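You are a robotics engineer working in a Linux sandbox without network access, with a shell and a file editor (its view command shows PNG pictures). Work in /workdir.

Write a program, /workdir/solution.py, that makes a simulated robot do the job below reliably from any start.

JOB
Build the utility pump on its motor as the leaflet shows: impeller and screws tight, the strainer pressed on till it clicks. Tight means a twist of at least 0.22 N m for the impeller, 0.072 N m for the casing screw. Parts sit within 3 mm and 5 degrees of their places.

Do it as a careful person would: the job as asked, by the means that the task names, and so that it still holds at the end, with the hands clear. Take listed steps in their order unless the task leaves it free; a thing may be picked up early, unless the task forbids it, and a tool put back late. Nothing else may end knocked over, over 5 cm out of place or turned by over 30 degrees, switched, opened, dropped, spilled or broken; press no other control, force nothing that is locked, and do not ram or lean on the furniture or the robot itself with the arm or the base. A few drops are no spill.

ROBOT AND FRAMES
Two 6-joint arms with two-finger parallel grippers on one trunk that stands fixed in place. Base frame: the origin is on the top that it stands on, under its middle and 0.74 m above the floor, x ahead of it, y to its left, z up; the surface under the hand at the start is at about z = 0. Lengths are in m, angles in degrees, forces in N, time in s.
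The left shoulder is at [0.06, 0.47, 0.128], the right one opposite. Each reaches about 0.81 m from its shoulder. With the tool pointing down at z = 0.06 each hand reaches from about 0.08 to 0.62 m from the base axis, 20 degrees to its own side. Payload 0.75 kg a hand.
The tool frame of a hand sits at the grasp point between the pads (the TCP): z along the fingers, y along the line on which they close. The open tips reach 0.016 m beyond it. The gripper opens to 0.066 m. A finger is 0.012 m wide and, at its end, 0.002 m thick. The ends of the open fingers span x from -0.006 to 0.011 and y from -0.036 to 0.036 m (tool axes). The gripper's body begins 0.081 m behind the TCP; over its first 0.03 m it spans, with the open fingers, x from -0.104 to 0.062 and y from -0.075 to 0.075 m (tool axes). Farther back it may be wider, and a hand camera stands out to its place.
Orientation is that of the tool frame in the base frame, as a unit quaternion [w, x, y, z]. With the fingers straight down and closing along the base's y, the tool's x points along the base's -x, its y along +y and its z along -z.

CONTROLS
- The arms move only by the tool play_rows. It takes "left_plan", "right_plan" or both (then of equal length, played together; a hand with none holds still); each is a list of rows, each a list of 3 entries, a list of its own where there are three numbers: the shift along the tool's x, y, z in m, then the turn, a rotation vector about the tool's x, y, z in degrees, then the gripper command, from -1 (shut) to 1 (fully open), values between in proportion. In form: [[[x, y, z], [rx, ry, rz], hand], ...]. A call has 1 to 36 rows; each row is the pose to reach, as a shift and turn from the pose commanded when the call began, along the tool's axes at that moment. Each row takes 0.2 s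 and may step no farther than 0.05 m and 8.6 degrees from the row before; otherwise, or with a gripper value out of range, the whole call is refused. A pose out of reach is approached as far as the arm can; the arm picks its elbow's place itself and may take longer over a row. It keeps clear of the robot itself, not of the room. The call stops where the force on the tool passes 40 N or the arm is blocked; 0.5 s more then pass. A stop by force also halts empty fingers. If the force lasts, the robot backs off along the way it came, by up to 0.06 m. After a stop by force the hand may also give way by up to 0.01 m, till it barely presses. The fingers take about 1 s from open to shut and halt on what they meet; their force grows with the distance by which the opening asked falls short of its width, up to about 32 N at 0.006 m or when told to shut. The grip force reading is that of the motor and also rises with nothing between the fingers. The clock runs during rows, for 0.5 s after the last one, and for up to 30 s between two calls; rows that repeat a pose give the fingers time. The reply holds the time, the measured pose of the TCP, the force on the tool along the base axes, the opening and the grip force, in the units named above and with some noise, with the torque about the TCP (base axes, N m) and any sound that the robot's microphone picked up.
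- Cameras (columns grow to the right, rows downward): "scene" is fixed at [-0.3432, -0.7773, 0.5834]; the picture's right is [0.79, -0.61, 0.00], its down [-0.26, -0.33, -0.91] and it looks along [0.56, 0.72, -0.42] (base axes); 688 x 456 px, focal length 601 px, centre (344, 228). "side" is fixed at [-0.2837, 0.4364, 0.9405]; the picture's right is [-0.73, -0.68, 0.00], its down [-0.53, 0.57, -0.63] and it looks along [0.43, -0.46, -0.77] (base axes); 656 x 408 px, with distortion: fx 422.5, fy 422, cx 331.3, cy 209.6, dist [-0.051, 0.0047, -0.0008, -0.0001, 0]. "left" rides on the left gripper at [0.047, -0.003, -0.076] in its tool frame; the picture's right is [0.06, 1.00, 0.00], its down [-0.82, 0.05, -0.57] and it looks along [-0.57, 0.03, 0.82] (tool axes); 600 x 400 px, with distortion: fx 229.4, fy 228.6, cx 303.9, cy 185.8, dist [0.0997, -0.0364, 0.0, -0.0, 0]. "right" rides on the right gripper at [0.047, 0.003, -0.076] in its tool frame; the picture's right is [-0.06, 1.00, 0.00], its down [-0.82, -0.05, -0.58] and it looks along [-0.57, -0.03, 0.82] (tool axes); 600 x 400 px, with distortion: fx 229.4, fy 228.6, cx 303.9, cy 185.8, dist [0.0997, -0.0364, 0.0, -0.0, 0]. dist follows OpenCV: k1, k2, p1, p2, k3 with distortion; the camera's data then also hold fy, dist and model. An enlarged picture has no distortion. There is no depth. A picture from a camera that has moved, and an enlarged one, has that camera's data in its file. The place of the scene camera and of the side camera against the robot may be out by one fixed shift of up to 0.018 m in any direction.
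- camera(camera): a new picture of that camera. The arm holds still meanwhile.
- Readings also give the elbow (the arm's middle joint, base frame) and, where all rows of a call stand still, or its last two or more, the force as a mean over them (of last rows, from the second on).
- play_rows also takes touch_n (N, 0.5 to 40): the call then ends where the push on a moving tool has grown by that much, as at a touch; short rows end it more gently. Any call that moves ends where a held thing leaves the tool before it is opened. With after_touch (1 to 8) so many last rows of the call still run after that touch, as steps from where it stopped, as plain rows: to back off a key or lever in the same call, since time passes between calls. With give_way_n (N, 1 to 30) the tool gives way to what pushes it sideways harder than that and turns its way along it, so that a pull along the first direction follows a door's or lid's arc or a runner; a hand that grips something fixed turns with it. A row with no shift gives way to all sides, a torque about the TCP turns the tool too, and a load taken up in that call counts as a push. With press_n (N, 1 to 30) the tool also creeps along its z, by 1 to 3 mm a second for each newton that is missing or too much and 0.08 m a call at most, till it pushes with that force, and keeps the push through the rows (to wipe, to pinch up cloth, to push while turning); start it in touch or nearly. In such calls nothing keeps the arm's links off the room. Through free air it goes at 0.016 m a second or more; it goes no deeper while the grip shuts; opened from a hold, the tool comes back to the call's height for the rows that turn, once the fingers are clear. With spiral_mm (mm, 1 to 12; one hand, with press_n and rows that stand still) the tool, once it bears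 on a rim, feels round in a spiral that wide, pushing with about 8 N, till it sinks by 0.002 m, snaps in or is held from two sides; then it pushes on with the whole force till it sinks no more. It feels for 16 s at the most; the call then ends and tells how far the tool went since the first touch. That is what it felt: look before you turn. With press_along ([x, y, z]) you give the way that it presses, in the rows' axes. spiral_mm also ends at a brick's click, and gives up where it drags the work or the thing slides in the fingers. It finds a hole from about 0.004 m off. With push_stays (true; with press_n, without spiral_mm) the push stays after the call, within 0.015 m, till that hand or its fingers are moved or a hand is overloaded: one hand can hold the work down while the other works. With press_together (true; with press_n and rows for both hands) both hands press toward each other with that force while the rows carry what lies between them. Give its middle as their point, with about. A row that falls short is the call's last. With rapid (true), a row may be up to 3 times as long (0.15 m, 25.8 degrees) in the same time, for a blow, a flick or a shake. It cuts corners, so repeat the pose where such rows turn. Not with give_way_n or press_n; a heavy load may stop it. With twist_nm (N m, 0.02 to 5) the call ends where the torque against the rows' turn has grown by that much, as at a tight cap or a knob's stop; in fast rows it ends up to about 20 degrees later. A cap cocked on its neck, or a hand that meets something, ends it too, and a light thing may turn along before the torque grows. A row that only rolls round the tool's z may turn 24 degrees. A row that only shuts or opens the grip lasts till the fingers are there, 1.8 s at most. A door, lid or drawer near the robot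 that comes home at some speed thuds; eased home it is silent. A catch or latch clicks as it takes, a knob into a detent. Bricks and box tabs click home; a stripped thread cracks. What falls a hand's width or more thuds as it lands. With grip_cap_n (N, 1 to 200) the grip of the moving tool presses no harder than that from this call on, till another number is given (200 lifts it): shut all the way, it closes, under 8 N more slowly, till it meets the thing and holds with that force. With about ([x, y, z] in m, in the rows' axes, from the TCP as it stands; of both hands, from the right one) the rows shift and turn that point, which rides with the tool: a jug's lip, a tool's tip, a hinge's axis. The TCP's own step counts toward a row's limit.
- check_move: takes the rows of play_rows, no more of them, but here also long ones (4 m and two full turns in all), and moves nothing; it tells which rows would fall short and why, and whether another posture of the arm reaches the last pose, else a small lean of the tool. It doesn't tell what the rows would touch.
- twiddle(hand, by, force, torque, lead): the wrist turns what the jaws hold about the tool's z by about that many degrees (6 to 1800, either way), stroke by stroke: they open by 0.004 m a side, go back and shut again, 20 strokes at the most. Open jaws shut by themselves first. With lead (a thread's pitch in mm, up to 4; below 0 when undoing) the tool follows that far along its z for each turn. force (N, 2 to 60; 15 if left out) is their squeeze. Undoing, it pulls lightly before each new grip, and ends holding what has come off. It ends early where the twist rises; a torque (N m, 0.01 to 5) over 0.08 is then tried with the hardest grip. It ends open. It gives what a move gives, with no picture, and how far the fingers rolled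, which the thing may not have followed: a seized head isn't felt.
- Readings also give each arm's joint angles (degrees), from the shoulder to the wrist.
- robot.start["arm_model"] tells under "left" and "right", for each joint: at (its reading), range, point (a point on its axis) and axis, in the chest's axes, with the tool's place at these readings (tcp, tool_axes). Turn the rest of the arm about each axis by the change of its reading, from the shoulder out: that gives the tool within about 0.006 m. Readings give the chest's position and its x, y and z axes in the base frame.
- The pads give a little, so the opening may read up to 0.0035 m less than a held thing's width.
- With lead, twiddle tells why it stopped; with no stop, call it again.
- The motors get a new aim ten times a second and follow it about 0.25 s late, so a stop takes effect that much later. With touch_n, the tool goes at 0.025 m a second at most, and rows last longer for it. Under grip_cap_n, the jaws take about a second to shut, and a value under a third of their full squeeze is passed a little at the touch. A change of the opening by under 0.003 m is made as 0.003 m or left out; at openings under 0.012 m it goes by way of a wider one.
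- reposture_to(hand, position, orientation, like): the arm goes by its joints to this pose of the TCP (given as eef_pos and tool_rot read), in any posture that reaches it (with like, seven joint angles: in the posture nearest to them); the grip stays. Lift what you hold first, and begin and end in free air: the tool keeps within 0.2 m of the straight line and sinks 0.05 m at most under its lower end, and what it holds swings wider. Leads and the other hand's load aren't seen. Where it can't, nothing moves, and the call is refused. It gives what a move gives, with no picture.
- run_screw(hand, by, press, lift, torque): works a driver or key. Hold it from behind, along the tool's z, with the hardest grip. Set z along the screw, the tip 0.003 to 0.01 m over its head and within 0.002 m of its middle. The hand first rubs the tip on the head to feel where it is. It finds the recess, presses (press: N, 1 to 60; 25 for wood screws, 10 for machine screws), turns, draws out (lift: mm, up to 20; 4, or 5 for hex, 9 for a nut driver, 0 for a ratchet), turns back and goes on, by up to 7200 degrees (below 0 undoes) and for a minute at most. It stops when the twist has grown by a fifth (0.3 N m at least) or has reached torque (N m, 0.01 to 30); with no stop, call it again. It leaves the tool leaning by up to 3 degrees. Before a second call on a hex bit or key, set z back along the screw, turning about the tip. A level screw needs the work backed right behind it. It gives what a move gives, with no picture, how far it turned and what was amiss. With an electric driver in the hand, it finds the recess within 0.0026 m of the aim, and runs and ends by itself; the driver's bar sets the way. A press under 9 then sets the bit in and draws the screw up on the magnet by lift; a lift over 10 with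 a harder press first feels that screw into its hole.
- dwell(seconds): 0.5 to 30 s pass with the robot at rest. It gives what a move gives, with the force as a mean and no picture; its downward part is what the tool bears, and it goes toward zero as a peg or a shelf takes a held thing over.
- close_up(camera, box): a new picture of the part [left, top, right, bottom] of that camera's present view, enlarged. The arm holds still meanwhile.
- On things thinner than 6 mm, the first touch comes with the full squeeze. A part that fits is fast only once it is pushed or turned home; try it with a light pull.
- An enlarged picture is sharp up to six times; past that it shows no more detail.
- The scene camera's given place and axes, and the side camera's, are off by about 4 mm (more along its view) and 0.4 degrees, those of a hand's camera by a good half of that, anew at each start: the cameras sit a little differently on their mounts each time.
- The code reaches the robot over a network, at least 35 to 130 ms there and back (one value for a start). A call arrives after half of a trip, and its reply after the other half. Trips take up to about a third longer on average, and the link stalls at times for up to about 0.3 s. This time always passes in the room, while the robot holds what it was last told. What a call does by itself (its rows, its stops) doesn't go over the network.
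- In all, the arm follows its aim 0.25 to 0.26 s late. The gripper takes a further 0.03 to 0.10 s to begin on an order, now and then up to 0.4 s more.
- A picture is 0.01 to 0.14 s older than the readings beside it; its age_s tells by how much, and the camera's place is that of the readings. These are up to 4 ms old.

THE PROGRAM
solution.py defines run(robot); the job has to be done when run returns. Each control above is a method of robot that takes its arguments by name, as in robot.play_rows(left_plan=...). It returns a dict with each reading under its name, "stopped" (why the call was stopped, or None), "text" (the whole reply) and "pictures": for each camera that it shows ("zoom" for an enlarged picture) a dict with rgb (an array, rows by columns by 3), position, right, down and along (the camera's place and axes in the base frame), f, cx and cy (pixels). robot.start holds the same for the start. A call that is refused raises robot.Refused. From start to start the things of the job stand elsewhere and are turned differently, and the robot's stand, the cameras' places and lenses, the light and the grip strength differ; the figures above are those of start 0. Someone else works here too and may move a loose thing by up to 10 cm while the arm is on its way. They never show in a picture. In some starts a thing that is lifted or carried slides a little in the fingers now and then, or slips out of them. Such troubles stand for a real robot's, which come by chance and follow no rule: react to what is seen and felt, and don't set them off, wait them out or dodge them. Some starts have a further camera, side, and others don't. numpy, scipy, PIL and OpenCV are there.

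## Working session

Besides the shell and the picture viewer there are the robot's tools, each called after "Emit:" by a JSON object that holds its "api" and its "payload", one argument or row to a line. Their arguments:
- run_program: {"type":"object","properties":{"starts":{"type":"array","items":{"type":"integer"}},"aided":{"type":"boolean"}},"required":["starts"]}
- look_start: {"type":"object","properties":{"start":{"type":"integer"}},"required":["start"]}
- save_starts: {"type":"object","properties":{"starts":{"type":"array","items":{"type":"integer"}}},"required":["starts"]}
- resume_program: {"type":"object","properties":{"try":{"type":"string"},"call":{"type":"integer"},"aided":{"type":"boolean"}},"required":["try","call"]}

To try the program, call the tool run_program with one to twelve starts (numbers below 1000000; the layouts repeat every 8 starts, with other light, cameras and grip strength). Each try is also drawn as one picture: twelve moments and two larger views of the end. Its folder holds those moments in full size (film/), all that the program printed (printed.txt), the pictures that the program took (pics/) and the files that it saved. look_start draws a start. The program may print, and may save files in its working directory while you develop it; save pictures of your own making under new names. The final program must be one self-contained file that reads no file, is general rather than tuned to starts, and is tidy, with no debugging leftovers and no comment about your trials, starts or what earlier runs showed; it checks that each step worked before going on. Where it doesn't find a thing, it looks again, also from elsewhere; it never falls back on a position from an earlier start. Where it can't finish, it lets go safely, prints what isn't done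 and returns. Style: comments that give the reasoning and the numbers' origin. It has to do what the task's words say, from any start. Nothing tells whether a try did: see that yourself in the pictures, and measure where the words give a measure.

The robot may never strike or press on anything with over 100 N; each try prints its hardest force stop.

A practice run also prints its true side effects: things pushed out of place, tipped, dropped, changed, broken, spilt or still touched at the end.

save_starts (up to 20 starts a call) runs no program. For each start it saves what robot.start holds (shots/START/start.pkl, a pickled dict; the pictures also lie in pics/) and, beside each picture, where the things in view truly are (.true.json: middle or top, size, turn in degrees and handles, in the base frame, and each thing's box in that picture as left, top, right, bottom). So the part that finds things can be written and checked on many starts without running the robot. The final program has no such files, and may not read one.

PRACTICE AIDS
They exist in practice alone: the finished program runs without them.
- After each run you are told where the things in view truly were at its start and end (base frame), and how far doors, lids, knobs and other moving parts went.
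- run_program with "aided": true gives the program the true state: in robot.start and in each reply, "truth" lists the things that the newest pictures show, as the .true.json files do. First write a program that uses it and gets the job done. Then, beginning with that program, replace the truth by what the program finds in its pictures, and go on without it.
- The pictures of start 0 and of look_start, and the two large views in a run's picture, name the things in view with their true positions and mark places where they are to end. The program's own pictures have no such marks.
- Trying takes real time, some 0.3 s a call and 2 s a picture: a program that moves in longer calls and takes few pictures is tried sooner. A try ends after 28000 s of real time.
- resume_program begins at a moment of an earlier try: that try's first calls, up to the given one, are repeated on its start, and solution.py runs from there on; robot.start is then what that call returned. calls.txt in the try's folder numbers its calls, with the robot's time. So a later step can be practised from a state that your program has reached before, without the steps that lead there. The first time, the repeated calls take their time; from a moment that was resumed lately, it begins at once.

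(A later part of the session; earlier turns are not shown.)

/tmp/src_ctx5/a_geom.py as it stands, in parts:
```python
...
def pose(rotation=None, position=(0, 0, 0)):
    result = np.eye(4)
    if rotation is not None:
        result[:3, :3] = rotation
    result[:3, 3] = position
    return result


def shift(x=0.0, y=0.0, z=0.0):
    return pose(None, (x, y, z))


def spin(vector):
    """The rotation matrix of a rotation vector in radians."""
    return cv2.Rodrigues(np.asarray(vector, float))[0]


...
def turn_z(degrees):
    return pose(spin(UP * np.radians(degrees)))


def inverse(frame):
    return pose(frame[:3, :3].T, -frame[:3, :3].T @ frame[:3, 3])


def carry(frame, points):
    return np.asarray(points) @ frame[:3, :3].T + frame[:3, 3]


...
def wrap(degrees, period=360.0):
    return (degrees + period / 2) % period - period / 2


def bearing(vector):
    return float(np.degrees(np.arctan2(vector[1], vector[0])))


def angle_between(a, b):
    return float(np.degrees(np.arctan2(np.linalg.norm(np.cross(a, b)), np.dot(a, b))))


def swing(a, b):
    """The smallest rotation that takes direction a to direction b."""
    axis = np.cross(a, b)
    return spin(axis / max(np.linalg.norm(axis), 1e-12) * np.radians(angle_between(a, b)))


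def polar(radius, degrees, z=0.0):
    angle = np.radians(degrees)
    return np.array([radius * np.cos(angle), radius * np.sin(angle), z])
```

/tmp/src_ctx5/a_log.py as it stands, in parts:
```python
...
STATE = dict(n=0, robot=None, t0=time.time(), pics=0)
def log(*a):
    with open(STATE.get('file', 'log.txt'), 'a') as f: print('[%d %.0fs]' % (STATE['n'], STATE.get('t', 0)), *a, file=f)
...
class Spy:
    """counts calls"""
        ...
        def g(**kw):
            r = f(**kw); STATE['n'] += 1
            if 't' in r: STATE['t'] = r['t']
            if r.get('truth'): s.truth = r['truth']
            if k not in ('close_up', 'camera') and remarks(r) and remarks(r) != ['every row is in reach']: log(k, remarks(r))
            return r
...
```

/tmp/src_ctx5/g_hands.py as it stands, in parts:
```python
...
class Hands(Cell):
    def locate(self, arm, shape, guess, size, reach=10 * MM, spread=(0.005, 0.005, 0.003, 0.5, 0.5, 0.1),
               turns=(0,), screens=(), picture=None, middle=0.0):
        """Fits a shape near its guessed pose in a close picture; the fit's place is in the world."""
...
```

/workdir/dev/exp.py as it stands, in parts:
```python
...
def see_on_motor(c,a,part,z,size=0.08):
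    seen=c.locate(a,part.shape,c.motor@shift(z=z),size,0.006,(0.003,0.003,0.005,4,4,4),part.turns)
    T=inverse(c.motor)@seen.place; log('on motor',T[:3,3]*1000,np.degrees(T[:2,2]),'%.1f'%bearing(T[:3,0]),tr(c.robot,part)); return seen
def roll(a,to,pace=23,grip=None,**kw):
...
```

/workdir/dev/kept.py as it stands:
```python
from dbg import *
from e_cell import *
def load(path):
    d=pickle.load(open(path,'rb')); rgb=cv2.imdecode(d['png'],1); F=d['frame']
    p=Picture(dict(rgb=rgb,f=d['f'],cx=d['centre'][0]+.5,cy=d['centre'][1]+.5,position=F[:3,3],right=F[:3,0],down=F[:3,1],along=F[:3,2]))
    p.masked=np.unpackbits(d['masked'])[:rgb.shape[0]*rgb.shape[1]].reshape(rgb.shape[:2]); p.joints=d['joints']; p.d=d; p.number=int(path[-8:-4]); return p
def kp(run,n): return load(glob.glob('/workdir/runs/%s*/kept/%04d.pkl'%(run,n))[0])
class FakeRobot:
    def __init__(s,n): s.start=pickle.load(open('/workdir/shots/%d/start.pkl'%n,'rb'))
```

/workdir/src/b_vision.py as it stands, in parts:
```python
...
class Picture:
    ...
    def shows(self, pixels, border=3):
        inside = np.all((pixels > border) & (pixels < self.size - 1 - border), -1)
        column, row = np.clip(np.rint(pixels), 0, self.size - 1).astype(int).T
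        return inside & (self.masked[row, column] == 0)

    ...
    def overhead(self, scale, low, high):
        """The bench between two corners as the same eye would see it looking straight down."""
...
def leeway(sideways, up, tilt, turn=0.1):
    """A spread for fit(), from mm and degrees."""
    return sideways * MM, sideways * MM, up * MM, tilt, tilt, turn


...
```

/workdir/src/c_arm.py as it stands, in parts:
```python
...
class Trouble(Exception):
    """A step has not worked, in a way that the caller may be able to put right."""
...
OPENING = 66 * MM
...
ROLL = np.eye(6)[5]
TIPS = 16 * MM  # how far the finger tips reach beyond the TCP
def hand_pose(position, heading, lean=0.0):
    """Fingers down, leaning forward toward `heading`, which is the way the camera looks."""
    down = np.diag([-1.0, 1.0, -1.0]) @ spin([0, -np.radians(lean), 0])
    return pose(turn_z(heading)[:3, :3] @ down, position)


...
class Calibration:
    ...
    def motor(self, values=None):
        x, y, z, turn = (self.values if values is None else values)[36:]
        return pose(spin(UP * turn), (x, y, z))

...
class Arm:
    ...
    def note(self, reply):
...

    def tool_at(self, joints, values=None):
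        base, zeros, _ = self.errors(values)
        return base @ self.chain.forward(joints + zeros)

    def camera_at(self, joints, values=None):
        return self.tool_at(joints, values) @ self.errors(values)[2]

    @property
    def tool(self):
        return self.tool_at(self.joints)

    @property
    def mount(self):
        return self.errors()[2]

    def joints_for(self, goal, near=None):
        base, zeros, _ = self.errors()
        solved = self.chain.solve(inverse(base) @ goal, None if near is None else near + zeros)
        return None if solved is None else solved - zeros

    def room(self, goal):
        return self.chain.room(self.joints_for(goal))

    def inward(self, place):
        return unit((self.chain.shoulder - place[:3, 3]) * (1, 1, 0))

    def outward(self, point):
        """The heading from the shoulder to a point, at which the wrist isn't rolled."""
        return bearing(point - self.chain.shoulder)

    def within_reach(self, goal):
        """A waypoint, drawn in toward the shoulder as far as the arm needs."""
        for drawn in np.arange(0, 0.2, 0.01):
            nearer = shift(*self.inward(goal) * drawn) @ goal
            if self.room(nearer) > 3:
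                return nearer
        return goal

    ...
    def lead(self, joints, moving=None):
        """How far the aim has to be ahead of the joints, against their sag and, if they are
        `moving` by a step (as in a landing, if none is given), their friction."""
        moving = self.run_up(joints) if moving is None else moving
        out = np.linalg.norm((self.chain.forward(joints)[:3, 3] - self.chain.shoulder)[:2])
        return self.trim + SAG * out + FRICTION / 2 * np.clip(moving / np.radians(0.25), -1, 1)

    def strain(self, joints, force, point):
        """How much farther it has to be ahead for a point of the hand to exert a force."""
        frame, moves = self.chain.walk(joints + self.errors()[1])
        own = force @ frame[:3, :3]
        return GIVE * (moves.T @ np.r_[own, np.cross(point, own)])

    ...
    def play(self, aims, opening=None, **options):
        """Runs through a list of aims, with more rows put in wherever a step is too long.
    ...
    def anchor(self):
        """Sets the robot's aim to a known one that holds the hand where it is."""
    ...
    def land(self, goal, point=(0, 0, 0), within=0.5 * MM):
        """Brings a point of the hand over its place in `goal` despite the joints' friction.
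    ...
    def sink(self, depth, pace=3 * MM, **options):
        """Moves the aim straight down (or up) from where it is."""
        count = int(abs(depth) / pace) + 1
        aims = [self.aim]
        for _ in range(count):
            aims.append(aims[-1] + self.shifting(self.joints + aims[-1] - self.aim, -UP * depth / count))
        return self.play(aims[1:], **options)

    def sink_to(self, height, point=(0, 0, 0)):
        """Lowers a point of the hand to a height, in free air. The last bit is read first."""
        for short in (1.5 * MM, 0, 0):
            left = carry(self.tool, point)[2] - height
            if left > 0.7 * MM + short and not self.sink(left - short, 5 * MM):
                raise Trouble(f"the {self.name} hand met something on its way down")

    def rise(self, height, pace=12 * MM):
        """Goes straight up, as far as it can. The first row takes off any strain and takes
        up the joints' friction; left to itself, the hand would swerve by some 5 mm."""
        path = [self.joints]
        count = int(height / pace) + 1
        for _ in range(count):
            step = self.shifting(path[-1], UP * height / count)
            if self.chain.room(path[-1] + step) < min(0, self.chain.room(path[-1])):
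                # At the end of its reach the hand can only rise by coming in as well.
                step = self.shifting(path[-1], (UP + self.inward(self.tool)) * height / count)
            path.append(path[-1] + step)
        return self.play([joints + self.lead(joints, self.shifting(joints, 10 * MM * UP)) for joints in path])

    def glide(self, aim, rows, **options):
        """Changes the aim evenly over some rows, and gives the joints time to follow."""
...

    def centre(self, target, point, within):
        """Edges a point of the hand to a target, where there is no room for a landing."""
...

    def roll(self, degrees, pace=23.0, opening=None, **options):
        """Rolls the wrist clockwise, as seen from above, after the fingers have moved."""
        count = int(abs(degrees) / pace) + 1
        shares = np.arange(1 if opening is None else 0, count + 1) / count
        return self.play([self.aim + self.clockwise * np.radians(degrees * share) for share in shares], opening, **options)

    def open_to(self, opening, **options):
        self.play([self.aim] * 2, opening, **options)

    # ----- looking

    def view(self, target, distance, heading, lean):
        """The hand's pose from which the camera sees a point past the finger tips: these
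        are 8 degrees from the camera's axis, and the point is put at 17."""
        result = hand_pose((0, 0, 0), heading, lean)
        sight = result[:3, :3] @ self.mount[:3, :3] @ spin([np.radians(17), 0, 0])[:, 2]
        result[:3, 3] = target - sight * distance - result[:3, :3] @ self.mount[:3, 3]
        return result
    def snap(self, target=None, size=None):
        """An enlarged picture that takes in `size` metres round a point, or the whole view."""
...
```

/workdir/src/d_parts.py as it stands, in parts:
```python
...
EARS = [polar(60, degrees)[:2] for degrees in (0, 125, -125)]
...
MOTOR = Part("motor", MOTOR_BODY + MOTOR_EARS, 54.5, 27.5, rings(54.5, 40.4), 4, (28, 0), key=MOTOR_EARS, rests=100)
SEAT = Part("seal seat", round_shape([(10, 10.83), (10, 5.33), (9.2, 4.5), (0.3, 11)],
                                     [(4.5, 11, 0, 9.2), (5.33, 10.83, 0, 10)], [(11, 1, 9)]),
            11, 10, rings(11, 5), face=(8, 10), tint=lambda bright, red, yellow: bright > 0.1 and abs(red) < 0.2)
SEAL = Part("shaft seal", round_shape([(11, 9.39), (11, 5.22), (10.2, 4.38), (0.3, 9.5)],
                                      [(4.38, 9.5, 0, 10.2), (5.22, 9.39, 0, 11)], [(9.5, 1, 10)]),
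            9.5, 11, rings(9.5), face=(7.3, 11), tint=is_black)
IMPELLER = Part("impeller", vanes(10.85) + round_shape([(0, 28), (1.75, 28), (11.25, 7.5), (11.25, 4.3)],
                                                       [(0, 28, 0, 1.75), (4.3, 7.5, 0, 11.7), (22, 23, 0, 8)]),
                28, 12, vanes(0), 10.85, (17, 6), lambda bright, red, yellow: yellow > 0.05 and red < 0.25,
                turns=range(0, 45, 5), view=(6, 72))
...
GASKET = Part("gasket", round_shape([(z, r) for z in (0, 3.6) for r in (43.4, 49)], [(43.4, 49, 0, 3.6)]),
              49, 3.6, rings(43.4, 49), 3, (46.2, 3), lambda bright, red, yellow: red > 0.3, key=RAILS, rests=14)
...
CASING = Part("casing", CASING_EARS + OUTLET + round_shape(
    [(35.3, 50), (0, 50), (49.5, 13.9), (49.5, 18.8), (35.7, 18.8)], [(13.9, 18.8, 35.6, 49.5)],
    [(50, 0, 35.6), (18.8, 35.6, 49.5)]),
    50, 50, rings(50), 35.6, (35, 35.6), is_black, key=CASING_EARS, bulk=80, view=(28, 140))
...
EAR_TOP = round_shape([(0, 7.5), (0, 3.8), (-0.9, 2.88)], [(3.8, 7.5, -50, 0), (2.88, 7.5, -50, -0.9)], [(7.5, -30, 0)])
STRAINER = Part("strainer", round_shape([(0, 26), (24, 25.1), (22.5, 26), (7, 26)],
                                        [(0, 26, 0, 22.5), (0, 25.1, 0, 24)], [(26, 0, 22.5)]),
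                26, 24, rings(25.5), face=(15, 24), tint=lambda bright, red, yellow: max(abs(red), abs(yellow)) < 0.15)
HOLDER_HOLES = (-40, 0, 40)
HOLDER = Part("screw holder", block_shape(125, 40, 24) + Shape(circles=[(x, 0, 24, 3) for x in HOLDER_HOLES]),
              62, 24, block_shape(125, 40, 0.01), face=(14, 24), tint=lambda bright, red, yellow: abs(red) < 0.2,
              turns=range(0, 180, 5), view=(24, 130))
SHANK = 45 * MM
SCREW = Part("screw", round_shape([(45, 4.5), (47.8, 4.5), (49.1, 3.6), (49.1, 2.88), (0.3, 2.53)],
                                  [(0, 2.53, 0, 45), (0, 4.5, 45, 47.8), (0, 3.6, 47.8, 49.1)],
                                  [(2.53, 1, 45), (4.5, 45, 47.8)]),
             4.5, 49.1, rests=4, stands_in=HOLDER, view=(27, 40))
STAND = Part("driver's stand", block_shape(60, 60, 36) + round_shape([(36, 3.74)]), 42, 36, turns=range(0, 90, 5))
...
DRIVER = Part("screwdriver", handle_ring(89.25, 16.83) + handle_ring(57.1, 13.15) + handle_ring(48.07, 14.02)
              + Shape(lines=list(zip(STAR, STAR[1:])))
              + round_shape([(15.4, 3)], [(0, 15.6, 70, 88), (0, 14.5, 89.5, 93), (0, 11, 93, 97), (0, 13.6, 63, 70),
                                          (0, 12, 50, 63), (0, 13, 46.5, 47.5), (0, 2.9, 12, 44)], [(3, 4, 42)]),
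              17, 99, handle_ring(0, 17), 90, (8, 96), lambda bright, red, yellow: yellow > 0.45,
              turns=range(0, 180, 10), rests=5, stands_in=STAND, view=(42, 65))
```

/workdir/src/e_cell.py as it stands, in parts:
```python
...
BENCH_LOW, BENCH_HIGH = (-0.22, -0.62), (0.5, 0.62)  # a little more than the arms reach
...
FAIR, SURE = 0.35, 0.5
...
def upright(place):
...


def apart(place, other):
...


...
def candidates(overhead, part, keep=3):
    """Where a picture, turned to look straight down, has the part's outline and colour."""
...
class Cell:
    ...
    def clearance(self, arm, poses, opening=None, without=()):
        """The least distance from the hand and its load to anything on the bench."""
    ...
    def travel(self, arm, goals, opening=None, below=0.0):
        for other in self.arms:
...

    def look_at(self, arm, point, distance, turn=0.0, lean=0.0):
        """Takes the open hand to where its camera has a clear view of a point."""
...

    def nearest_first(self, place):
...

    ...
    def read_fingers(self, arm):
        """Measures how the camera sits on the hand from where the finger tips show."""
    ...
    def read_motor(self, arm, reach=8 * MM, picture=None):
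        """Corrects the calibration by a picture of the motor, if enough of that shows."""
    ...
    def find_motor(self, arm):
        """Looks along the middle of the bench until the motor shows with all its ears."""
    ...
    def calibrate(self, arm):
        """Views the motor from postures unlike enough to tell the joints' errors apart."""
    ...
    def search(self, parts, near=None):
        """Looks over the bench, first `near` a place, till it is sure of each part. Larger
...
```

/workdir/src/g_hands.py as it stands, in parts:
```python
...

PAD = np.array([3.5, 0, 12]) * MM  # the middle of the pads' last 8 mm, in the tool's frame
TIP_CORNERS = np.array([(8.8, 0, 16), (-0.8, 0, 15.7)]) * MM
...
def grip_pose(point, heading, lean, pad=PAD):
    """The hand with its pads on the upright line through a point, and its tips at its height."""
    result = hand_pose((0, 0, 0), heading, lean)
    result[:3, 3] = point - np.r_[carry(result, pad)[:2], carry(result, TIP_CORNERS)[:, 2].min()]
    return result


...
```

```bash
cd /workdir; grep -h -e '=== ear' -e rolled -e more -e MISSED runs/045_start15/log.txt | cut -c1-150 | head -40; grep -h -e stroke -e ' step' runs/021_start15/log.txt | cut -c1-110 | head -24
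```

```text
[453 567s] === ear 2 lean 0
[461 584s] rolled [ 0.56 -1.45 -5.79] [2.7 6.2 1. ] twist 0.18 roll 135.8 136.2 0.0333
[469 598s] rolled [ 0.66 -0.92 -5.71] [ 1.3  0.3 -1.9] twist 0.11 roll 135.7 136.1 0.0333
[476 610s] rolled [ 1.16 -0.99 -4.75] [2.6 4.9 1. ] twist 0.15 roll 135.7 136.1 0.0333
[484 624s] rolled [ 0.4  -0.31 -5.15] [ 2.9 10.3  3.4] twist 0.15 roll 136.0 136.2 0.0333
[491 637s] rolled [-1.53  2.02 -4.84] [ 2.   1.6 -1.6] twist 0.19 roll 135.7 136.2 0.0329
[499 651s] rolled [ 1.01 -1.   -5.39] [ 2.2 10.3  5.1] twist 0.16 roll 135.8 136.1 0.0328
[505 660s] MISSED
[508 663s] === ear 1 lean 12
[517 677s] rolled [-2.25 -0.24 -2.87] [ 1.9 12.8  7.7] twist 0.14 roll 136.0 136.2 0.0328
[524 690s] rolled [ 1.43 -2.62 -3.73] [1.5 6.2 1.6] twist 0.15 roll 135.7 136.2 0.0328
[531 702s] rolled [-0.59 -5.62 -4.96] [ 0.8 -2.7 -1.4] twist 0.14 roll 136.0 136.2 0.0328
[538 714s] rolled [ 1.54 -2.99 -2.92] [0.6 2.5 0.4] twist 0.15 roll 136.0 136.2 0.0328
[545 727s] rolled [-0.38 -2.16 -1.93] [ 0.8 -0.1 -0.5] twist 0.17 roll 135.8 136.2 0.0328
[552 739s] rolled [ 0.4  -0.39 -2.62] [ 1.8 15.7  7.4] twist 0.18 roll 136.0 136.2 0.0328
[559 752s] rolled [-2.35 -6.19 -5.29] [-0.4 -0.5 -1. ] twist 0.12 roll 135.8 136.2 0.0328
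[562 757s] === ear 0 lean 7
[569 768s] rolled [ 0.8  -1.17 -5.89] [ 6.5 14.3  4.9] twist 0.18 roll 135.9 136.2 0.0328
[581 790s] rolled [-0.02 -0.06 -6.04] [ 5.6 11.2  4.6] twist 0.15 roll 135.6 136.2 0.0328
[589 804s] rolled [ 1.04 -1.32 -6.36] [ 7.1 18.3  8.4] twist 0.15 roll 135.8 136.1 0.0328
[597 819s] rolled [-6.06 -0.98 -4.65] [2.6 7.7 4.7] twist 0.15 roll 135.9 136.2 0.0324
[604 831s] rolled [-6.59 -2.06 -5.16] [-1.3 -4.1 -0.8] twist 0.14 roll 135.7 136.2 0.0324
[614 849s] rolled [-1.17  3.3  -4.59] [-1.5 -3.6 -1.3] twist 0.17 roll 135.5 136.0 0.0324
[622 863s] rolled [-1.44  1.57 -2.22] [ 4.4 10.1  3.1] twist 0.18 roll 135.7 136.2 0.032
[625 868s] === ear 2 lean 0
[631 876s] MISSED
[638 884s] MISSED
[645 893s] MISSED
[651 900s] MISSED
[654 902s] === ear 1 lean 10
[664 917s] MISSED
[672 934s] rolled [-11.32  -0.98 -10.51] [ -1.4 -14.4  -6. ] twist 0.13 roll 119.8 120.4 0.031
[673 936s] rolled [ -9.36   2.53 -10.89] [1.9 8.9 4.3] twist 0.16 roll 135.9 136.1 0.031
[680 946s] MISSED
[688 957s] MISSED
[691 959s] === ear 0 lean 2
[172 200s] stroke j5 -89.4 aim -90.0 twist 0.17 [ 0.35 -0.94 35.66  0.05 -0.22] [ 1.2 -2.8  1.1] 0.0545 12.8
[176 211s] stroke j5 -89.6 aim -90.0 twist 0.19 [ 0.62 -1.07 33.58 -0.1  -0.01] [ 0.5 -1.2 -0.1] 0.0545 16.2
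[181 223s] stroke j5 -89.6 aim -90.0 twist 0.16 [ 0.01 -1.29 31.69 -0.1  -0.01] [ 2.1 -5.7 -0.2] 0.0545 16.3
[185 234s] stroke j5 -89.7 aim -90.0 twist 0.13 [ 0.11 -1.19 31.3   0.    0.11] [ 1.1 -4.5  0. ] 0.0545 15.8
[190 246s] stroke j5 -89.3 aim -90.0 twist 0.15 [ 0.51 -1.1  30.71  0.11  0.24] [ 1.8 -2.2  0.5] 0.0545 12.5
[194 256s] stroke j5 -89.4 aim -90.0 twist 0.19 [ 0.51 -0.91 30.1   0.11  0.24] [ 1.5 -3.3  0.5] 0.0545 12.8
[199 266s] stroke j5 -89.4 aim -90.0 twist 0.15 [ 0.21 -1.1  30.01  0.11  0.24] [ 1.1 -4.  -0.9] 0.0545 13.1
[203 275s] stroke j5 -86.6 aim -86.6 twist -0.28 [ 3.88  0.37 29.79  0.33  0.53] [1.1 2.3 0.4] 0.0545 13.2
[205 276s] step j5 -87.8 aim -89.6 twist 0.51 [ 4.18  0.57 29.78  0.32  0.52] [ 0.5 -2.6 -0.2] 0.0545 13.1
[206 277s] step j5 -91.3 aim -92.6 twist 0.19 [ 5.97  0.86 29.96  0.51  0.5 ] [ 1.7 -0.3  0.4] 0.0545 12.8
[207 278s] step j5 -94.3 aim -95.6 twist 0.25 [ 7.14  0.65 29.65  0.36  0.46] [-0.2  5.7  1.1] 0.0538 15.3
[208 279s] step j5 -97.5 aim -98.6 twist 0.33 [ 8.61  0.34 29.71  0.33  0.31] [1.9 0.7 0.1] 0.0533 12.4
[209 279s] step j5 -100.1 aim -101.6 twist 0.38 [10.11  0.13 29.58  0.53  0.17] [ 0.9  0.7 -0.5] 0.0526 14.7
[210 280s] step j5 -102.9 aim -104.6 twist 0.46 [11.19 -0.08 29.53  0.61 -0.09] [ 3.9 -6.9  0.2] 0.0520 12.9
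[211 281s] step j5 -105.9 aim -107.6 twist 0.57 [12.59 -0.38 29.71  0.79 -0.14] [ 1.9  4.1 -1.4] 0.0520 13.3
[212 282s] step j5 -109.1 aim -110.6 twist 0.49 [13.87 -1.09 29.78  0.85 -0.31] [ 5.7 -7.4 -0.2] 0.0511 14.2
[213 283s] step j5 -111.7 aim -113.6 twist 0.56 [15.17 -1.99 29.85  1.03 -0.48] [ 4.2 -4.   0.3] 0.0508 12.8
[214 284s] step j5 -115.4 aim -116.6 twist 0.46 [16.84 -3.61 29.69  1.16 -0.91] [  6.1 -10.2   0. ] 0.0491 12.
[215 286s] step j5 -118.0 aim -119.6 twist 0.52 [17.85 -4.61 29.65  1.43 -1.11] [ 5.8 -7.6 -1.3] 0.0479 13.5
[216 287s] step j5 -120.8 aim -122.6 twist 0.67 [18.93 -5.62 29.8   1.42 -1.52] [  7.7 -16.9  -0.6] 0.0470 14.
[217 288s] step j5 -123.4 aim -125.6 twist 0.79 [19.82 -6.43 29.75  1.54 -1.84] [  8.4 -16.3  -1.8] 0.0463 12.
[218 289s] step j5 -126.4 aim -128.6 twist 0.80 [20.9  -7.84 29.51  1.63 -2.17] [  8.3 -16.2  -3.2] 0.0454 14.
[219 291s] step j5 -129.5 aim -131.6 twist 0.69 [21.48 -9.34 29.57  1.59 -2.49] [  7.  -11.9  -5.5] 0.0437 12.
[220 292s] step j5 -132.3 aim -134.6 twist 0.91 [ 22.28 -11.14  29.93   1.77  -2.86] [  9.8 -23.5  -3.3] 0.042
```

```bash
cd /workdir; rm -f src/g_hands.py; python3 - <<'E'
p='/workdir/src/c_arm.py'; s=open(p).read()
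old=s[s.index('    def sink_to('):s.index('    def rise(')]
s=s.replace(old,'''    def sink_to(self, height, point=(0, 0, 0)):
        """Lowers a point of the hand to a height, step by step, and tells how far it stays
        short. The arm gives 1 mm per newton, so a hand that lags by 4 mm has met something."""
        expected = carry(self.tool, point)[2]
        for _ in range(12):
            left = carry(self.tool, point)[2] - height
            if left < 0.7 * MM or left + height - expected > 4 * MM:
                break
            step = left if left < 3 * MM else min(left - 1.5 * MM, 11 * MM)
            expected -= step
            if not self.sink(step, 4 * MM):
                break
        return carry(self.tool, point)[2] - height

''')
old=s[s.index('    def roll('):s.index('    # ----- looking')]
s=s.replace(old,'''    @property
    def rolled(self):
        """How far the wrist is turned clockwise, as seen from above."""
        return float(np.degrees(self.aim @ self.clockwise))

    def roll_to(self, degrees, pace=23.0, opening=None, **options):
        """Rolls the wrist, by `pace` degrees a row, after the fingers have moved."""
        turn = self.clockwise * np.radians(degrees - self.rolled)
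        count = int(abs(degrees - self.rolled) / pace) + 1
        shares = np.arange(1 if opening is None else 0, count + 1) / count
        return self.play([self.aim + turn * share for share in shares], opening, **options)

    def open_to(self, opening):
        self.play([self.aim] * 2, opening)

    def shut(self, force=200):
        self.play([self.aim] * 2, 0.0, grip_cap_n=force)

    def hold_still(self):
        """After a fast move the arm swings for another 0.3 s."""
        self.play([self.aim])

''')
open(p,'w').write(s)
E
cat > src/f_hands.py <<'E'
from e_cell import *  # BUILD-DROP


# ---------------------------------------------------------------------------------------
# Taking, carrying and setting down
# ---------------------------------------------------------------------------------------

PAD = np.array([3.5, 0, 12]) * MM  # the middle of the pads' last 8 mm, in the tool's frame
TIP_CORNERS = np.array([(8.8, 0, 16), (-0.8, 0, 15.7)]) * MM
HOVER = 40 * MM  # how far over its grasp the hand first looks at a part


class Grip:
    """How a part is taken, in mm and degrees.

    tips    the finger tips' height above its foot
    width   its width between the pads; they open by `spare` more
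    aside   how far beside its axis the hand is
    every   the hand's heading is the part's turn plus a multiple of this
    rolls   the wrist is to turn it, so it has to lie on the tool's axis
    """

    def __init__(self, tips, width, spare=22, aside=0, every=None, rolls=False):
        self.tips, self.width, self.aside = tips * MM, width * MM, aside * MM
        self.opening, self.every = min((width + spare) * MM, OPENING), every
        self.pad, self.leans = (np.zeros(3), (0,)) if rolls else (PAD, (0, 8, 16, 24, 32))


GRIPS = {
    SEAT: Grip(5, 22),
    SEAL: Grip(5, 19),
    IMPELLER: Grip(1.5, 56, rolls=True),
    GASKET: Grip(-4, 5.6, spare=12.5, aside=46.2, every=90),  # by its wall, clear of the rails
    CASING: Grip(38, 37.6),  # by its neck
    SCREW: Grip(41, 9, spare=15),  # by its head
    DRIVER: Grip(67, 33.3, every=180, rolls=True),  # by the flats, where the handle is widest
    STRAINER: Grip(8, 52),
}


class Load:
    """A part in a hand: its pose in the tool's frame, and the place that it came from."""

    def __init__(self, part, held, origin, opening):
        self.part, self.held, self.origin, self.opening = part, held, origin, opening
        self.score = 1.0  # how well its outline has fitted in the hand


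def grip_pose(point, heading, lean=0.0, pad=PAD):
    """The hand with its pads on the upright line through a point, and its tips at its height."""
    result = hand_pose((0, 0, 0), heading, lean)
    result[:3, 3] = point - np.r_[carry(result, pad)[:2], carry(result, TIP_CORNERS)[:, 2].min()]
    return result


def facing(held, foot, heading):
    """The upright pose at `foot` of a round part whose hand is to have a given heading."""
    turned = hand_pose((0, 0, 0), heading) @ held
    return pose(swing(turned[:3, 2], UP) @ turned[:3, :3], foot)


def tilt(place):
    return angle_between(place[:3, 2] * np.sign(place[2, 2]), UP)


class Hands(Cell):

    # ----- taking

    def find(self, part):
        """Where a part is; if that isn't known, it is looked for, first where it last was."""
        if part not in self.places:
            if part is SCREW:
                self.find_screw()
            else:
                self.search([part], next((place for missed, place in self.misses[::-1] if missed is part), None))
        if part not in self.places:
            raise Trouble(f"the {part.name} is nowhere to be seen")
        return self.places[part]

    def forget(self, part):
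        self.misses.append((part, self.places.pop(part)))

    def find_screw(self):
        """Looks into each of the holder's holes in turn."""
        for _ in range(3):
            holder = self.find(HOLDER)
            arm = self.nearest_first(holder)[0]
            self.look_at(arm, carry(holder, UP * HOLDER.height), 0.22)
            if not self.look_again(arm, HOLDER, 0.02):
                continue
            holder = self.places[HOLDER]
            for x in HOLDER_HOLES:
                self.places[SCREW] = upright(holder) @ shift(x * MM, 0, SCREW.rests)
                if self.look_again(arm, SCREW, 4 * MM):
                    return

    def look_again(self, arm, part, reach):
        """Measures a part's place anew, or forgets that place if the part isn't there."""
        place, holder = self.places[part], part.stands_in
        picture = arm.snap(carry(place, UP * part.middle), part.size + reach)
        screens = [(holder.shape, self.places.get(holder, shift(*place[:2, 3])))] if holder else []
        seen = locate(picture, part.shape, [place], reach, leeway(3, 1, 2, 3) if holder else leeway(5, 3, 0.5, 3), screens)
        if seen.score < FAIR:
            self.forget(part)
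            return False
        self.places[part] = seen.place if holder else upright(seen.place)
        return True

    def grasps(self, part, destination):
        """Ways to take a part, as (arm, the part's pose in its hand), best first.

        A hand that leans outward reaches farther, but an upright one grips better. The
        same grasp has to reach the destination too.
        """
        place, grip, choices = upright(self.places[part]), GRIPS[part], []
        point = place[:3, 3] + UP * max(grip.tips, 0.5 * MM - part.rests * (place[2, 3] > part.rests / 2))
        for arm in self.arms:
            outward = arm.outward(point)
            turns = (wrap(bearing(place[:3, 0]) - outward + np.arange(0, 360, grip.every)) if grip.every
                     else (0, 20, -20, 45, -45, 70, -70, 100, -100))
            for lean, turn in ((lean, turn) for lean in grip.leans for turn in turns):
                heading = outward + turn
                grasp = grip_pose(point + polar(grip.aside, heading + 90), heading, lean, grip.pad)
                held = inverse(grasp) @ place
                poses = [grasp, shift(z=HOVER) @ grasp]
                if destination is not None:
                    foot = destination[:3, 3]
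                    poses.append((destination if part is CASING else facing(held, foot, arm.outward(foot))) @ inverse(held))
                room = min(arm.room(each) for each in poses)
                if room > 1 and self.clearance(arm, [grasp], grip.opening, (part, part.stands_in)) > 4 * MM:
                    cost = lean + abs(turn) / 10 + 3 * max(0, 12 - room) + 10 * apart(grasp, shift(*arm.chain.shoulder))
                    choices.append((cost, arm, held))
        return [choice[1:] for choice in sorted(choices, key=lambda choice: choice[0])]

    def approach(self, part, destination):
        """Brings an open hand to 12 mm above its grasp, or tells that the part has gone."""
        self.find(part)
        for arm, held in self.grasps(part, destination):
            try:
                self.travel(arm, [shift(z=HOVER) @ self.places[part] @ inverse(held)], GRIPS[part].opening, HOVER)
                break
            except NoWay:
                continue
        else:
            self.forget(part)
            raise Trouble(f"neither arm can get at the {part.name}")
        log("approach", part.name, arm.name, "lean %.0f" % tilt(held), "turn %.0f" % arm.rolled)  # BUILD-DROP
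        within = 0.6 * MM if part.stands_in else 1 * MM
        for look in range(4):
            if not self.look_again(arm, part, 5 * MM if look or part is SCREW else 20 * MM):
                return None
            above = shift(z=12 * MM) @ self.places[part] @ inverse(held)
            if look and np.linalg.norm((carry(arm.tool, PAD) - carry(above, PAD))[:2]) < 1.5 * within:
                break
            arm.land(above, PAD, within)
        return arm, held

    def take(self, part, destination=None):
        """Takes a part up, with whichever arm suits, and tells which that is."""
        for _ in range(4):
            found = self.approach(part, destination)
            if found:
                break
        else:
            raise Trouble(f"the {part.name} is never where it was seen")
        arm, held = found
        place, holder = self.places[part], part.stands_in
        if arm.sink_to((place @ inverse(held))[2, 3]) > 2.5 * MM:
            raise Trouble(f"the fingers came down on the {part.name}")
        arm.shut()
        log("shut %.1f" % (arm.opening / MM), gap(place @ inverse(held), arm.tool)[:3] / MM, arm.force)  # BUILD-DROP
        if not -3.5 * MM < arm.opening - GRIPS[part].width < 2 * MM:  # the pads give that much
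            arm.open_to(GRIPS[part].opening)
            raise Trouble(f"the fingers didn't shut on the {part.name} as they should")
        # The fingers centre the part; along the pads it stays where it was.
        actual = inverse(arm.tool) @ place
        actual[1, 3] = held[1, 3]
        arm.load = Load(part, actual, self.places.pop(part), arm.opening)
        if holder is STAND:
            self.see_stand(arm)
        if not (arm.rise(holder.height + 12 * MM, 4 * MM) if holder else arm.rise(30 * MM)):
            raise Trouble(f"the {part.name} didn't come up freely")
        self.read_load(arm)
        return arm

    def see_stand(self, arm):
        """Notes the place of the stand under the driver, which is to go back into it."""
        guess = shift(*arm.load.origin[:2, 3], arm.load.origin[2, 3] - DRIVER.rests)
        self.places[STAND] = upright(locate(
            arm.snap(carry(guess, UP * STAND.height), 0.085), STAND.shape, [guess @ turn_z(turn) for turn in STAND.turns],
            3 * MM, leeway(1, 1, 0.3, 4), self.screens(arm)).place)

    # ----- carrying

    def carrying(self, arm):
        """Tells whether the fingers still have their load."""
        if arm.load and arm.opening < 0.6 * arm.load.opening:
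            self.misses.append((arm.load.part, arm.tool @ arm.load.held))
            arm.load = None
        return arm.load is not None

    def read_load(self, arm, picture=None, screens=()):
        """Measures how the load sits in the fingers, where it may have slid or swung."""
        part, load = arm.load.part, arm.load
        if not self.carrying(arm):
            raise Trouble(f"the {part.name} has slipped out of the fingers")
        place = arm.tool @ load.held
        picture = picture or arm.snap(carry(place, UP * part.middle), part.size)
        masked = picture.masked
        if part.stands_in:  # the fingers' mask would cover most of a head or a handle
            picture.masked = 0 * masked
        seen = locate(picture, part.shape, [place], 0, leeway(2, 3, 3, 3), screens)
        if seen.score < 0.9 * load.score:
            guesses = [arm.tool @ shift(*PAD + UP * slide * MM) @ pose(spin([0, np.radians(swung), 0])) @ shift(*-PAD)
                       @ load.held for slide in (0, -3, 3, -6)
                       for swung in sorted(np.arange(-9, 9.1, 1.5 if part.stands_in else 4.5), key=abs)]
            seen = locate(picture, part.shape, guesses, 5 * MM, leeway(2, 3, 3, 3), screens, level=False)
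            load.score = seen.score
        picture.masked = masked
        if seen.score < FAIR:
            raise Trouble(f"the {part.name} doesn't show in the fingers as it should")
        load.held = inverse(arm.tool) @ seen.place
        log("held", part.name, "%.2f" % seen.score, load.held[:3, 3] / MM, np.degrees(load.held[:2, 2]), "open %.1f" % (arm.opening / MM))  # BUILD-DROP

    def line_up(self, arm, target, heights, look):
        """Brings the load over a target pose, to one height after another. In between,
        `look(target)` measures both the load and the target anew, and returns the latter."""
        def hand(height):
            return shift(z=height) @ target @ inverse(arm.load.held)

        self.travel(arm, [arm.within_reach(hand(heights[0]))])
        for count, height in enumerate(heights[1:] + heights[-1:] * 3):
            target = look(target)
            log("line up", (arm.tool @ arm.load.held - target)[:3, 3] / MM)  # BUILD-DROP
            if count >= len(heights) - 1 and apart(arm.tool @ arm.load.held, target) < 0.7 * MM:
                break
            arm.land(hand(height), arm.load.held[:3, 3], 0.5 * MM if height == heights[-1] else 1.5 * MM)
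        return target

    # ----- setting down

    def press(self, arm, home, point, most, least=10):
        """Pushes a point of the hand down to where it is in the pose `home`.

        The aim runs 6 mm ahead of the hand. Whenever that stalls, the arm is strained by
        5 N more: up to `least` once it is home, and up to `most` before.
        """
        floor, force, before = carry(home, point)[2], 0, np.inf
        arm.clicked = False
        for _ in range(24):
            ahead = max(carry(arm.tool, point)[2] - 6 * MM - floor, 0)
            joints = arm.joints_for(shift(z=ahead) @ home, arm.joints)
            if not arm.glide(joints + arm.lead(joints) + arm.strain(joints, -UP * force, point), 3):
                break
            height = carry(arm.tool, point)[2]
            log("  push", force, (carry(arm.tool, point) - carry(home, point)) / MM, arm.force)  # BUILD-DROP
            if before - height < 2.5 * MM:
                if force >= (least if height < floor + 1 * MM or arm.clicked else most):
                    break
                force += 5
            before = height
        # Without its strain the hand won't lurch when the fingers open.
        joints = arm.joints_for(shift(z=carry(arm.tool, point)[2] - floor) @ home, arm.joints)
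        arm.glide(joints + arm.lead(joints, 0.0), 3)

    def let_go(self, arm, spare=12 * MM):
        arm.open_to(arm.load.opening + spare)
        arm.load = None
        arm.rise(HOVER)

    def lower_into(self, arm, shape, place, mouth, depth, heading=None):
        """Lowers the tip of a screw or the driver into a hole. The hole's `mouth` is a point
        of a shape that shows in the same pictures as the tip, so that errors of the camera's
        pose cancel. Returns that shape's place."""
        part = arm.load.part

        def look(target):
            nonlocal place
            picture = arm.snap(carry(arm.tool @ arm.load.held, UP * (part.middle - 10 * MM)), part.size + 8 * MM)
            self.read_load(arm, picture)
            seen = locate(picture, shape, [place], 5 * MM, leeway(2, 0.1, 0.3, 1), [(part.shape, arm.tool @ arm.load.held)])
            if seen.score < FAIR:
                raise Trouble(f"the hole for the {part.name} doesn't show")
            place = upright(seen.place)
            return pose(target[:3, :3], carry(place, mouth))

        target = (pose(upright(arm.load.origin)[:3, :3], carry(place, mouth)) if heading is None
                  else facing(arm.load.held, carry(place, mouth), heading))
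        for _ in range(3):
            target = self.line_up(arm, target, (28 * MM, 15 * MM, 6 * MM), look)
            short = arm.sink_to(target[2, 3] - 6 * MM, arm.load.held[:3, 3])
            # A tip that meets the rim may push the part up in the fingers instead of stopping them.
            self.read_load(arm, screens=[(shape, place)])
            miss = (arm.tool @ arm.load.held - target)[:3, 3]
            log("lowered", miss / MM, "%.1f" % (short / MM), arm.force)  # BUILD-DROP
            if miss[2] < -3.5 * MM and np.linalg.norm(miss[:2]) < 2.5 * MM:
                if arm.sink_to(target[2, 3] - depth, arm.load.held[:3, 3]) < depth / 3:
                    return place
            arm.rise(target[2, 3] + 15 * MM - (arm.tool @ arm.load.held)[2, 3], 4 * MM)
        raise Trouble(f"the {part.name} doesn't go into its hole")

    def put_back(self, arm):
        """Returns the load to where it was taken from, turned as it was."""
        part, origin = arm.load.part, arm.load.origin
        if part.stands_in:
            holder = self.places[part.stands_in]
            mouth = carry(inverse(holder), origin[:3, 3])
            mouth[:2] = (min(HOLDER_HOLES, key=lambda x: abs(x * MM - mouth[0])) * MM if part is SCREW else 0), 0
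            mouth[2] = part.stands_in.height
            self.lower_into(arm, part.stands_in.shape, holder, mouth, mouth[2] - part.rests - 2 * MM)
        else:
            self.travel(arm, [shift(z=HOVER) @ origin @ inverse(arm.load.held)])
            arm.land(shift(z=8 * MM) @ origin @ inverse(arm.load.held), PAD, 2 * MM)
            arm.sink_to(origin[2, 3], arm.load.held[:3, 3])
        self.let_go(arm)
        self.places[part] = origin

    def push_with_tips(self, arm, point, heading, opening, force):
        """Pushes on a point with the finger tips, from straight above."""
        tips = TIP_CORNERS.mean(0)
        home = grip_pose(point, heading, 0, tips)
        self.travel(arm, [shift(z=height) @ home for height in (45 * MM, 65 * MM)], opening)
        arm.land(shift(z=15 * MM) @ home, tips, 0.8 * MM)
        self.press(arm, home, tips, force)
        arm.rise(HOVER + 5 * MM)
E
cat > src/g_job.py <<'E'
from f_hands import *  # BUILD-DROP


# ---------------------------------------------------------------------------------------
# The job, in the leaflet's order
# ---------------------------------------------------------------------------------------

# Where each part's foot belongs, above the motor's flange: measured on the built pump.
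FOOT = {SEAT: 0.0, SEAL: 10 * MM, IMPELLER: 22 * MM, GASKET: 0.0, CASING: 3.6 * MM, STRAINER: 45 * MM}
EAR_HEIGHT = 39.2 * MM  # the tops of the casing's ears
SEATED = 40.1 * MM  # a screw head's underside, once it bears on its ear
SCREW_PITCH = 0.8 * MM
# Twist beyond the wrist's own friction. That is known to 0.03 N m only, so these are half as
# much again as the job asks.
IMPELLER_TWIST, SCREW_TWIST = 0.36, 0.12


class Job(Hands):
    def __init__(self, robot):
        super().__init__(robot)
        self.brought = set()  # parts that have been over the motor, and may be lying on it
        self.screws = {}  # by ear: the pose of the screw in it
        self.ears = {}  # by ear: the pose of its top
        self.run_down, self.tight = set(), set()

    # ----- steps that several parts share

    def home(self, part):
        return self.motor @ shift(z=FOOT[part])

    def handiest(self):
        return self.nearest_first(self.motor)[0]

    def on_motor(self, arm, part):
        """How high a part is above its place on the motor, at its highest point, and the
        bearing of that point. None if it doesn't show there."""
        if apart(arm.tool, self.motor) > 0.02 or part.radius > 0.04:
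            self.look_at(arm, self.home(part)[:3, 3], 0.2)
        self.read_motor(arm)
        home = self.home(part)
        picture = arm.snap(carry(home, UP * part.middle), part.size + 10 * MM)
        guesses = [home @ shift(z=more * MM) @ turn_z(turn) for more in (0, 3, 6, 10, 14) for turn in part.turns]
        # The shaft or the spigot centres the part, which makes its height the more certain.
        seen = locate(picture, part.shape, guesses, 1.5 * MM, leeway(0.7, 3, 3, 4))
        high = (seen.place - home)[2, 3] + part.radius * np.sin(np.radians(tilt(seen.place)))
        log("on motor", part.name, "%.2f" % seen.score, gap(home, seen.place)[:3] / MM, np.degrees(gap(home, seen.place)[3:]), "high %.1f" % (high / MM))  # BUILD-DROP
        if seen.score < FAIR or apart(seen.place, home) > 3 * MM:
            return None
        return high, bearing(-seen.place[:3, 2])

    def bring(self, part, heights, turn=0.0):
        """Takes a part and lines it up over its place. Returns the arm and that place."""
        arm = self.take(part, shift(z=heights[1]) @ self.home(part))
        self.brought.add(part)

        def look(target):
            self.read_load(arm)
            if part is not CASING:  # which hides all of the motor
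                self.read_motor(arm)
            return pose(target[:3, :3], self.home(part)[:3, 3])

        foot = self.home(part)[:3, 3]
        target = self.home(part) if part is CASING else facing(arm.load.held, foot, arm.outward(foot) + turn)
        return arm, self.line_up(arm, target, heights, look)

    def mount(self, part, put, tolerance, push):
        """Has a part put on the motor, unless an earlier try has left it there, and then
        pushed or turned on until a picture shows it home."""
        arm = self.handiest()
        if part not in self.brought or self.on_motor(arm, part) is None:
            arm = put()
        for _ in range(4):
            seen = self.on_motor(arm, part)
            if seen is None:
                raise Trouble(f"the {part.name} doesn't show on the motor")
            if seen[0] < tolerance:
                self.built.append((part, shift(z=FOOT[part])))
                return
            arm = self.handiest()
            push(arm, seen[1])
        raise Trouble(f"the {part.name} stays {seen[0] / MM:.0f} mm high")

    def press_on(self, part, heights, force, least=10):
        arm, target = self.bring(part, heights)
        self.press(arm, target @ inverse(arm.load.held), arm.load.held[:3, 3], force, least)
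        self.let_go(arm)
        return arm

    def twist_up(self, arm, twist, step, steps):
        """Turns on step by step until the wrist's twist reaches a figure, and tells if it did."""
        for _ in range(steps):
            if not arm.roll_to(arm.rolled + step):
                break
            readings = [arm.twist]
            while len(readings) < 3 and np.mean(readings) > twist - 0.03:  # a reading's noise is 0.02
                arm.hold_still()
                readings.append(arm.twist)
            log("  twist", np.array(readings), "roll %.1f" % arm.rolled)  # BUILD-DROP
            if np.mean(readings) >= twist:
                return True
        return False

    # ----- the steps

    def get_ready(self):
        for arm in self.arms:
            self.read_fingers(arm)
        if MOTOR not in self.places:
            self.find_motor(self.arms[0])
        for arm in self.arms:
            self.calibrate(arm)
        self.search([CASING, GASKET, HOLDER, IMPELLER, STRAINER, DRIVER, SEAT, SEAL])

    def fit_ring(self, part):
        """The seat slides down the shaft freely; the seal is tight on it and takes 20 N."""
        clear = MOTOR.height - FOOT[part]
        top = self.home(part)[:3, 3] + UP * part.height
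        self.mount(part, lambda: self.press_on(part, (clear + 22 * MM, clear + 4 * MM), 30), 2.2 * MM,
                   lambda arm, _: self.push_with_tips(arm, top, arm.outward(top), 12 * MM, 30))

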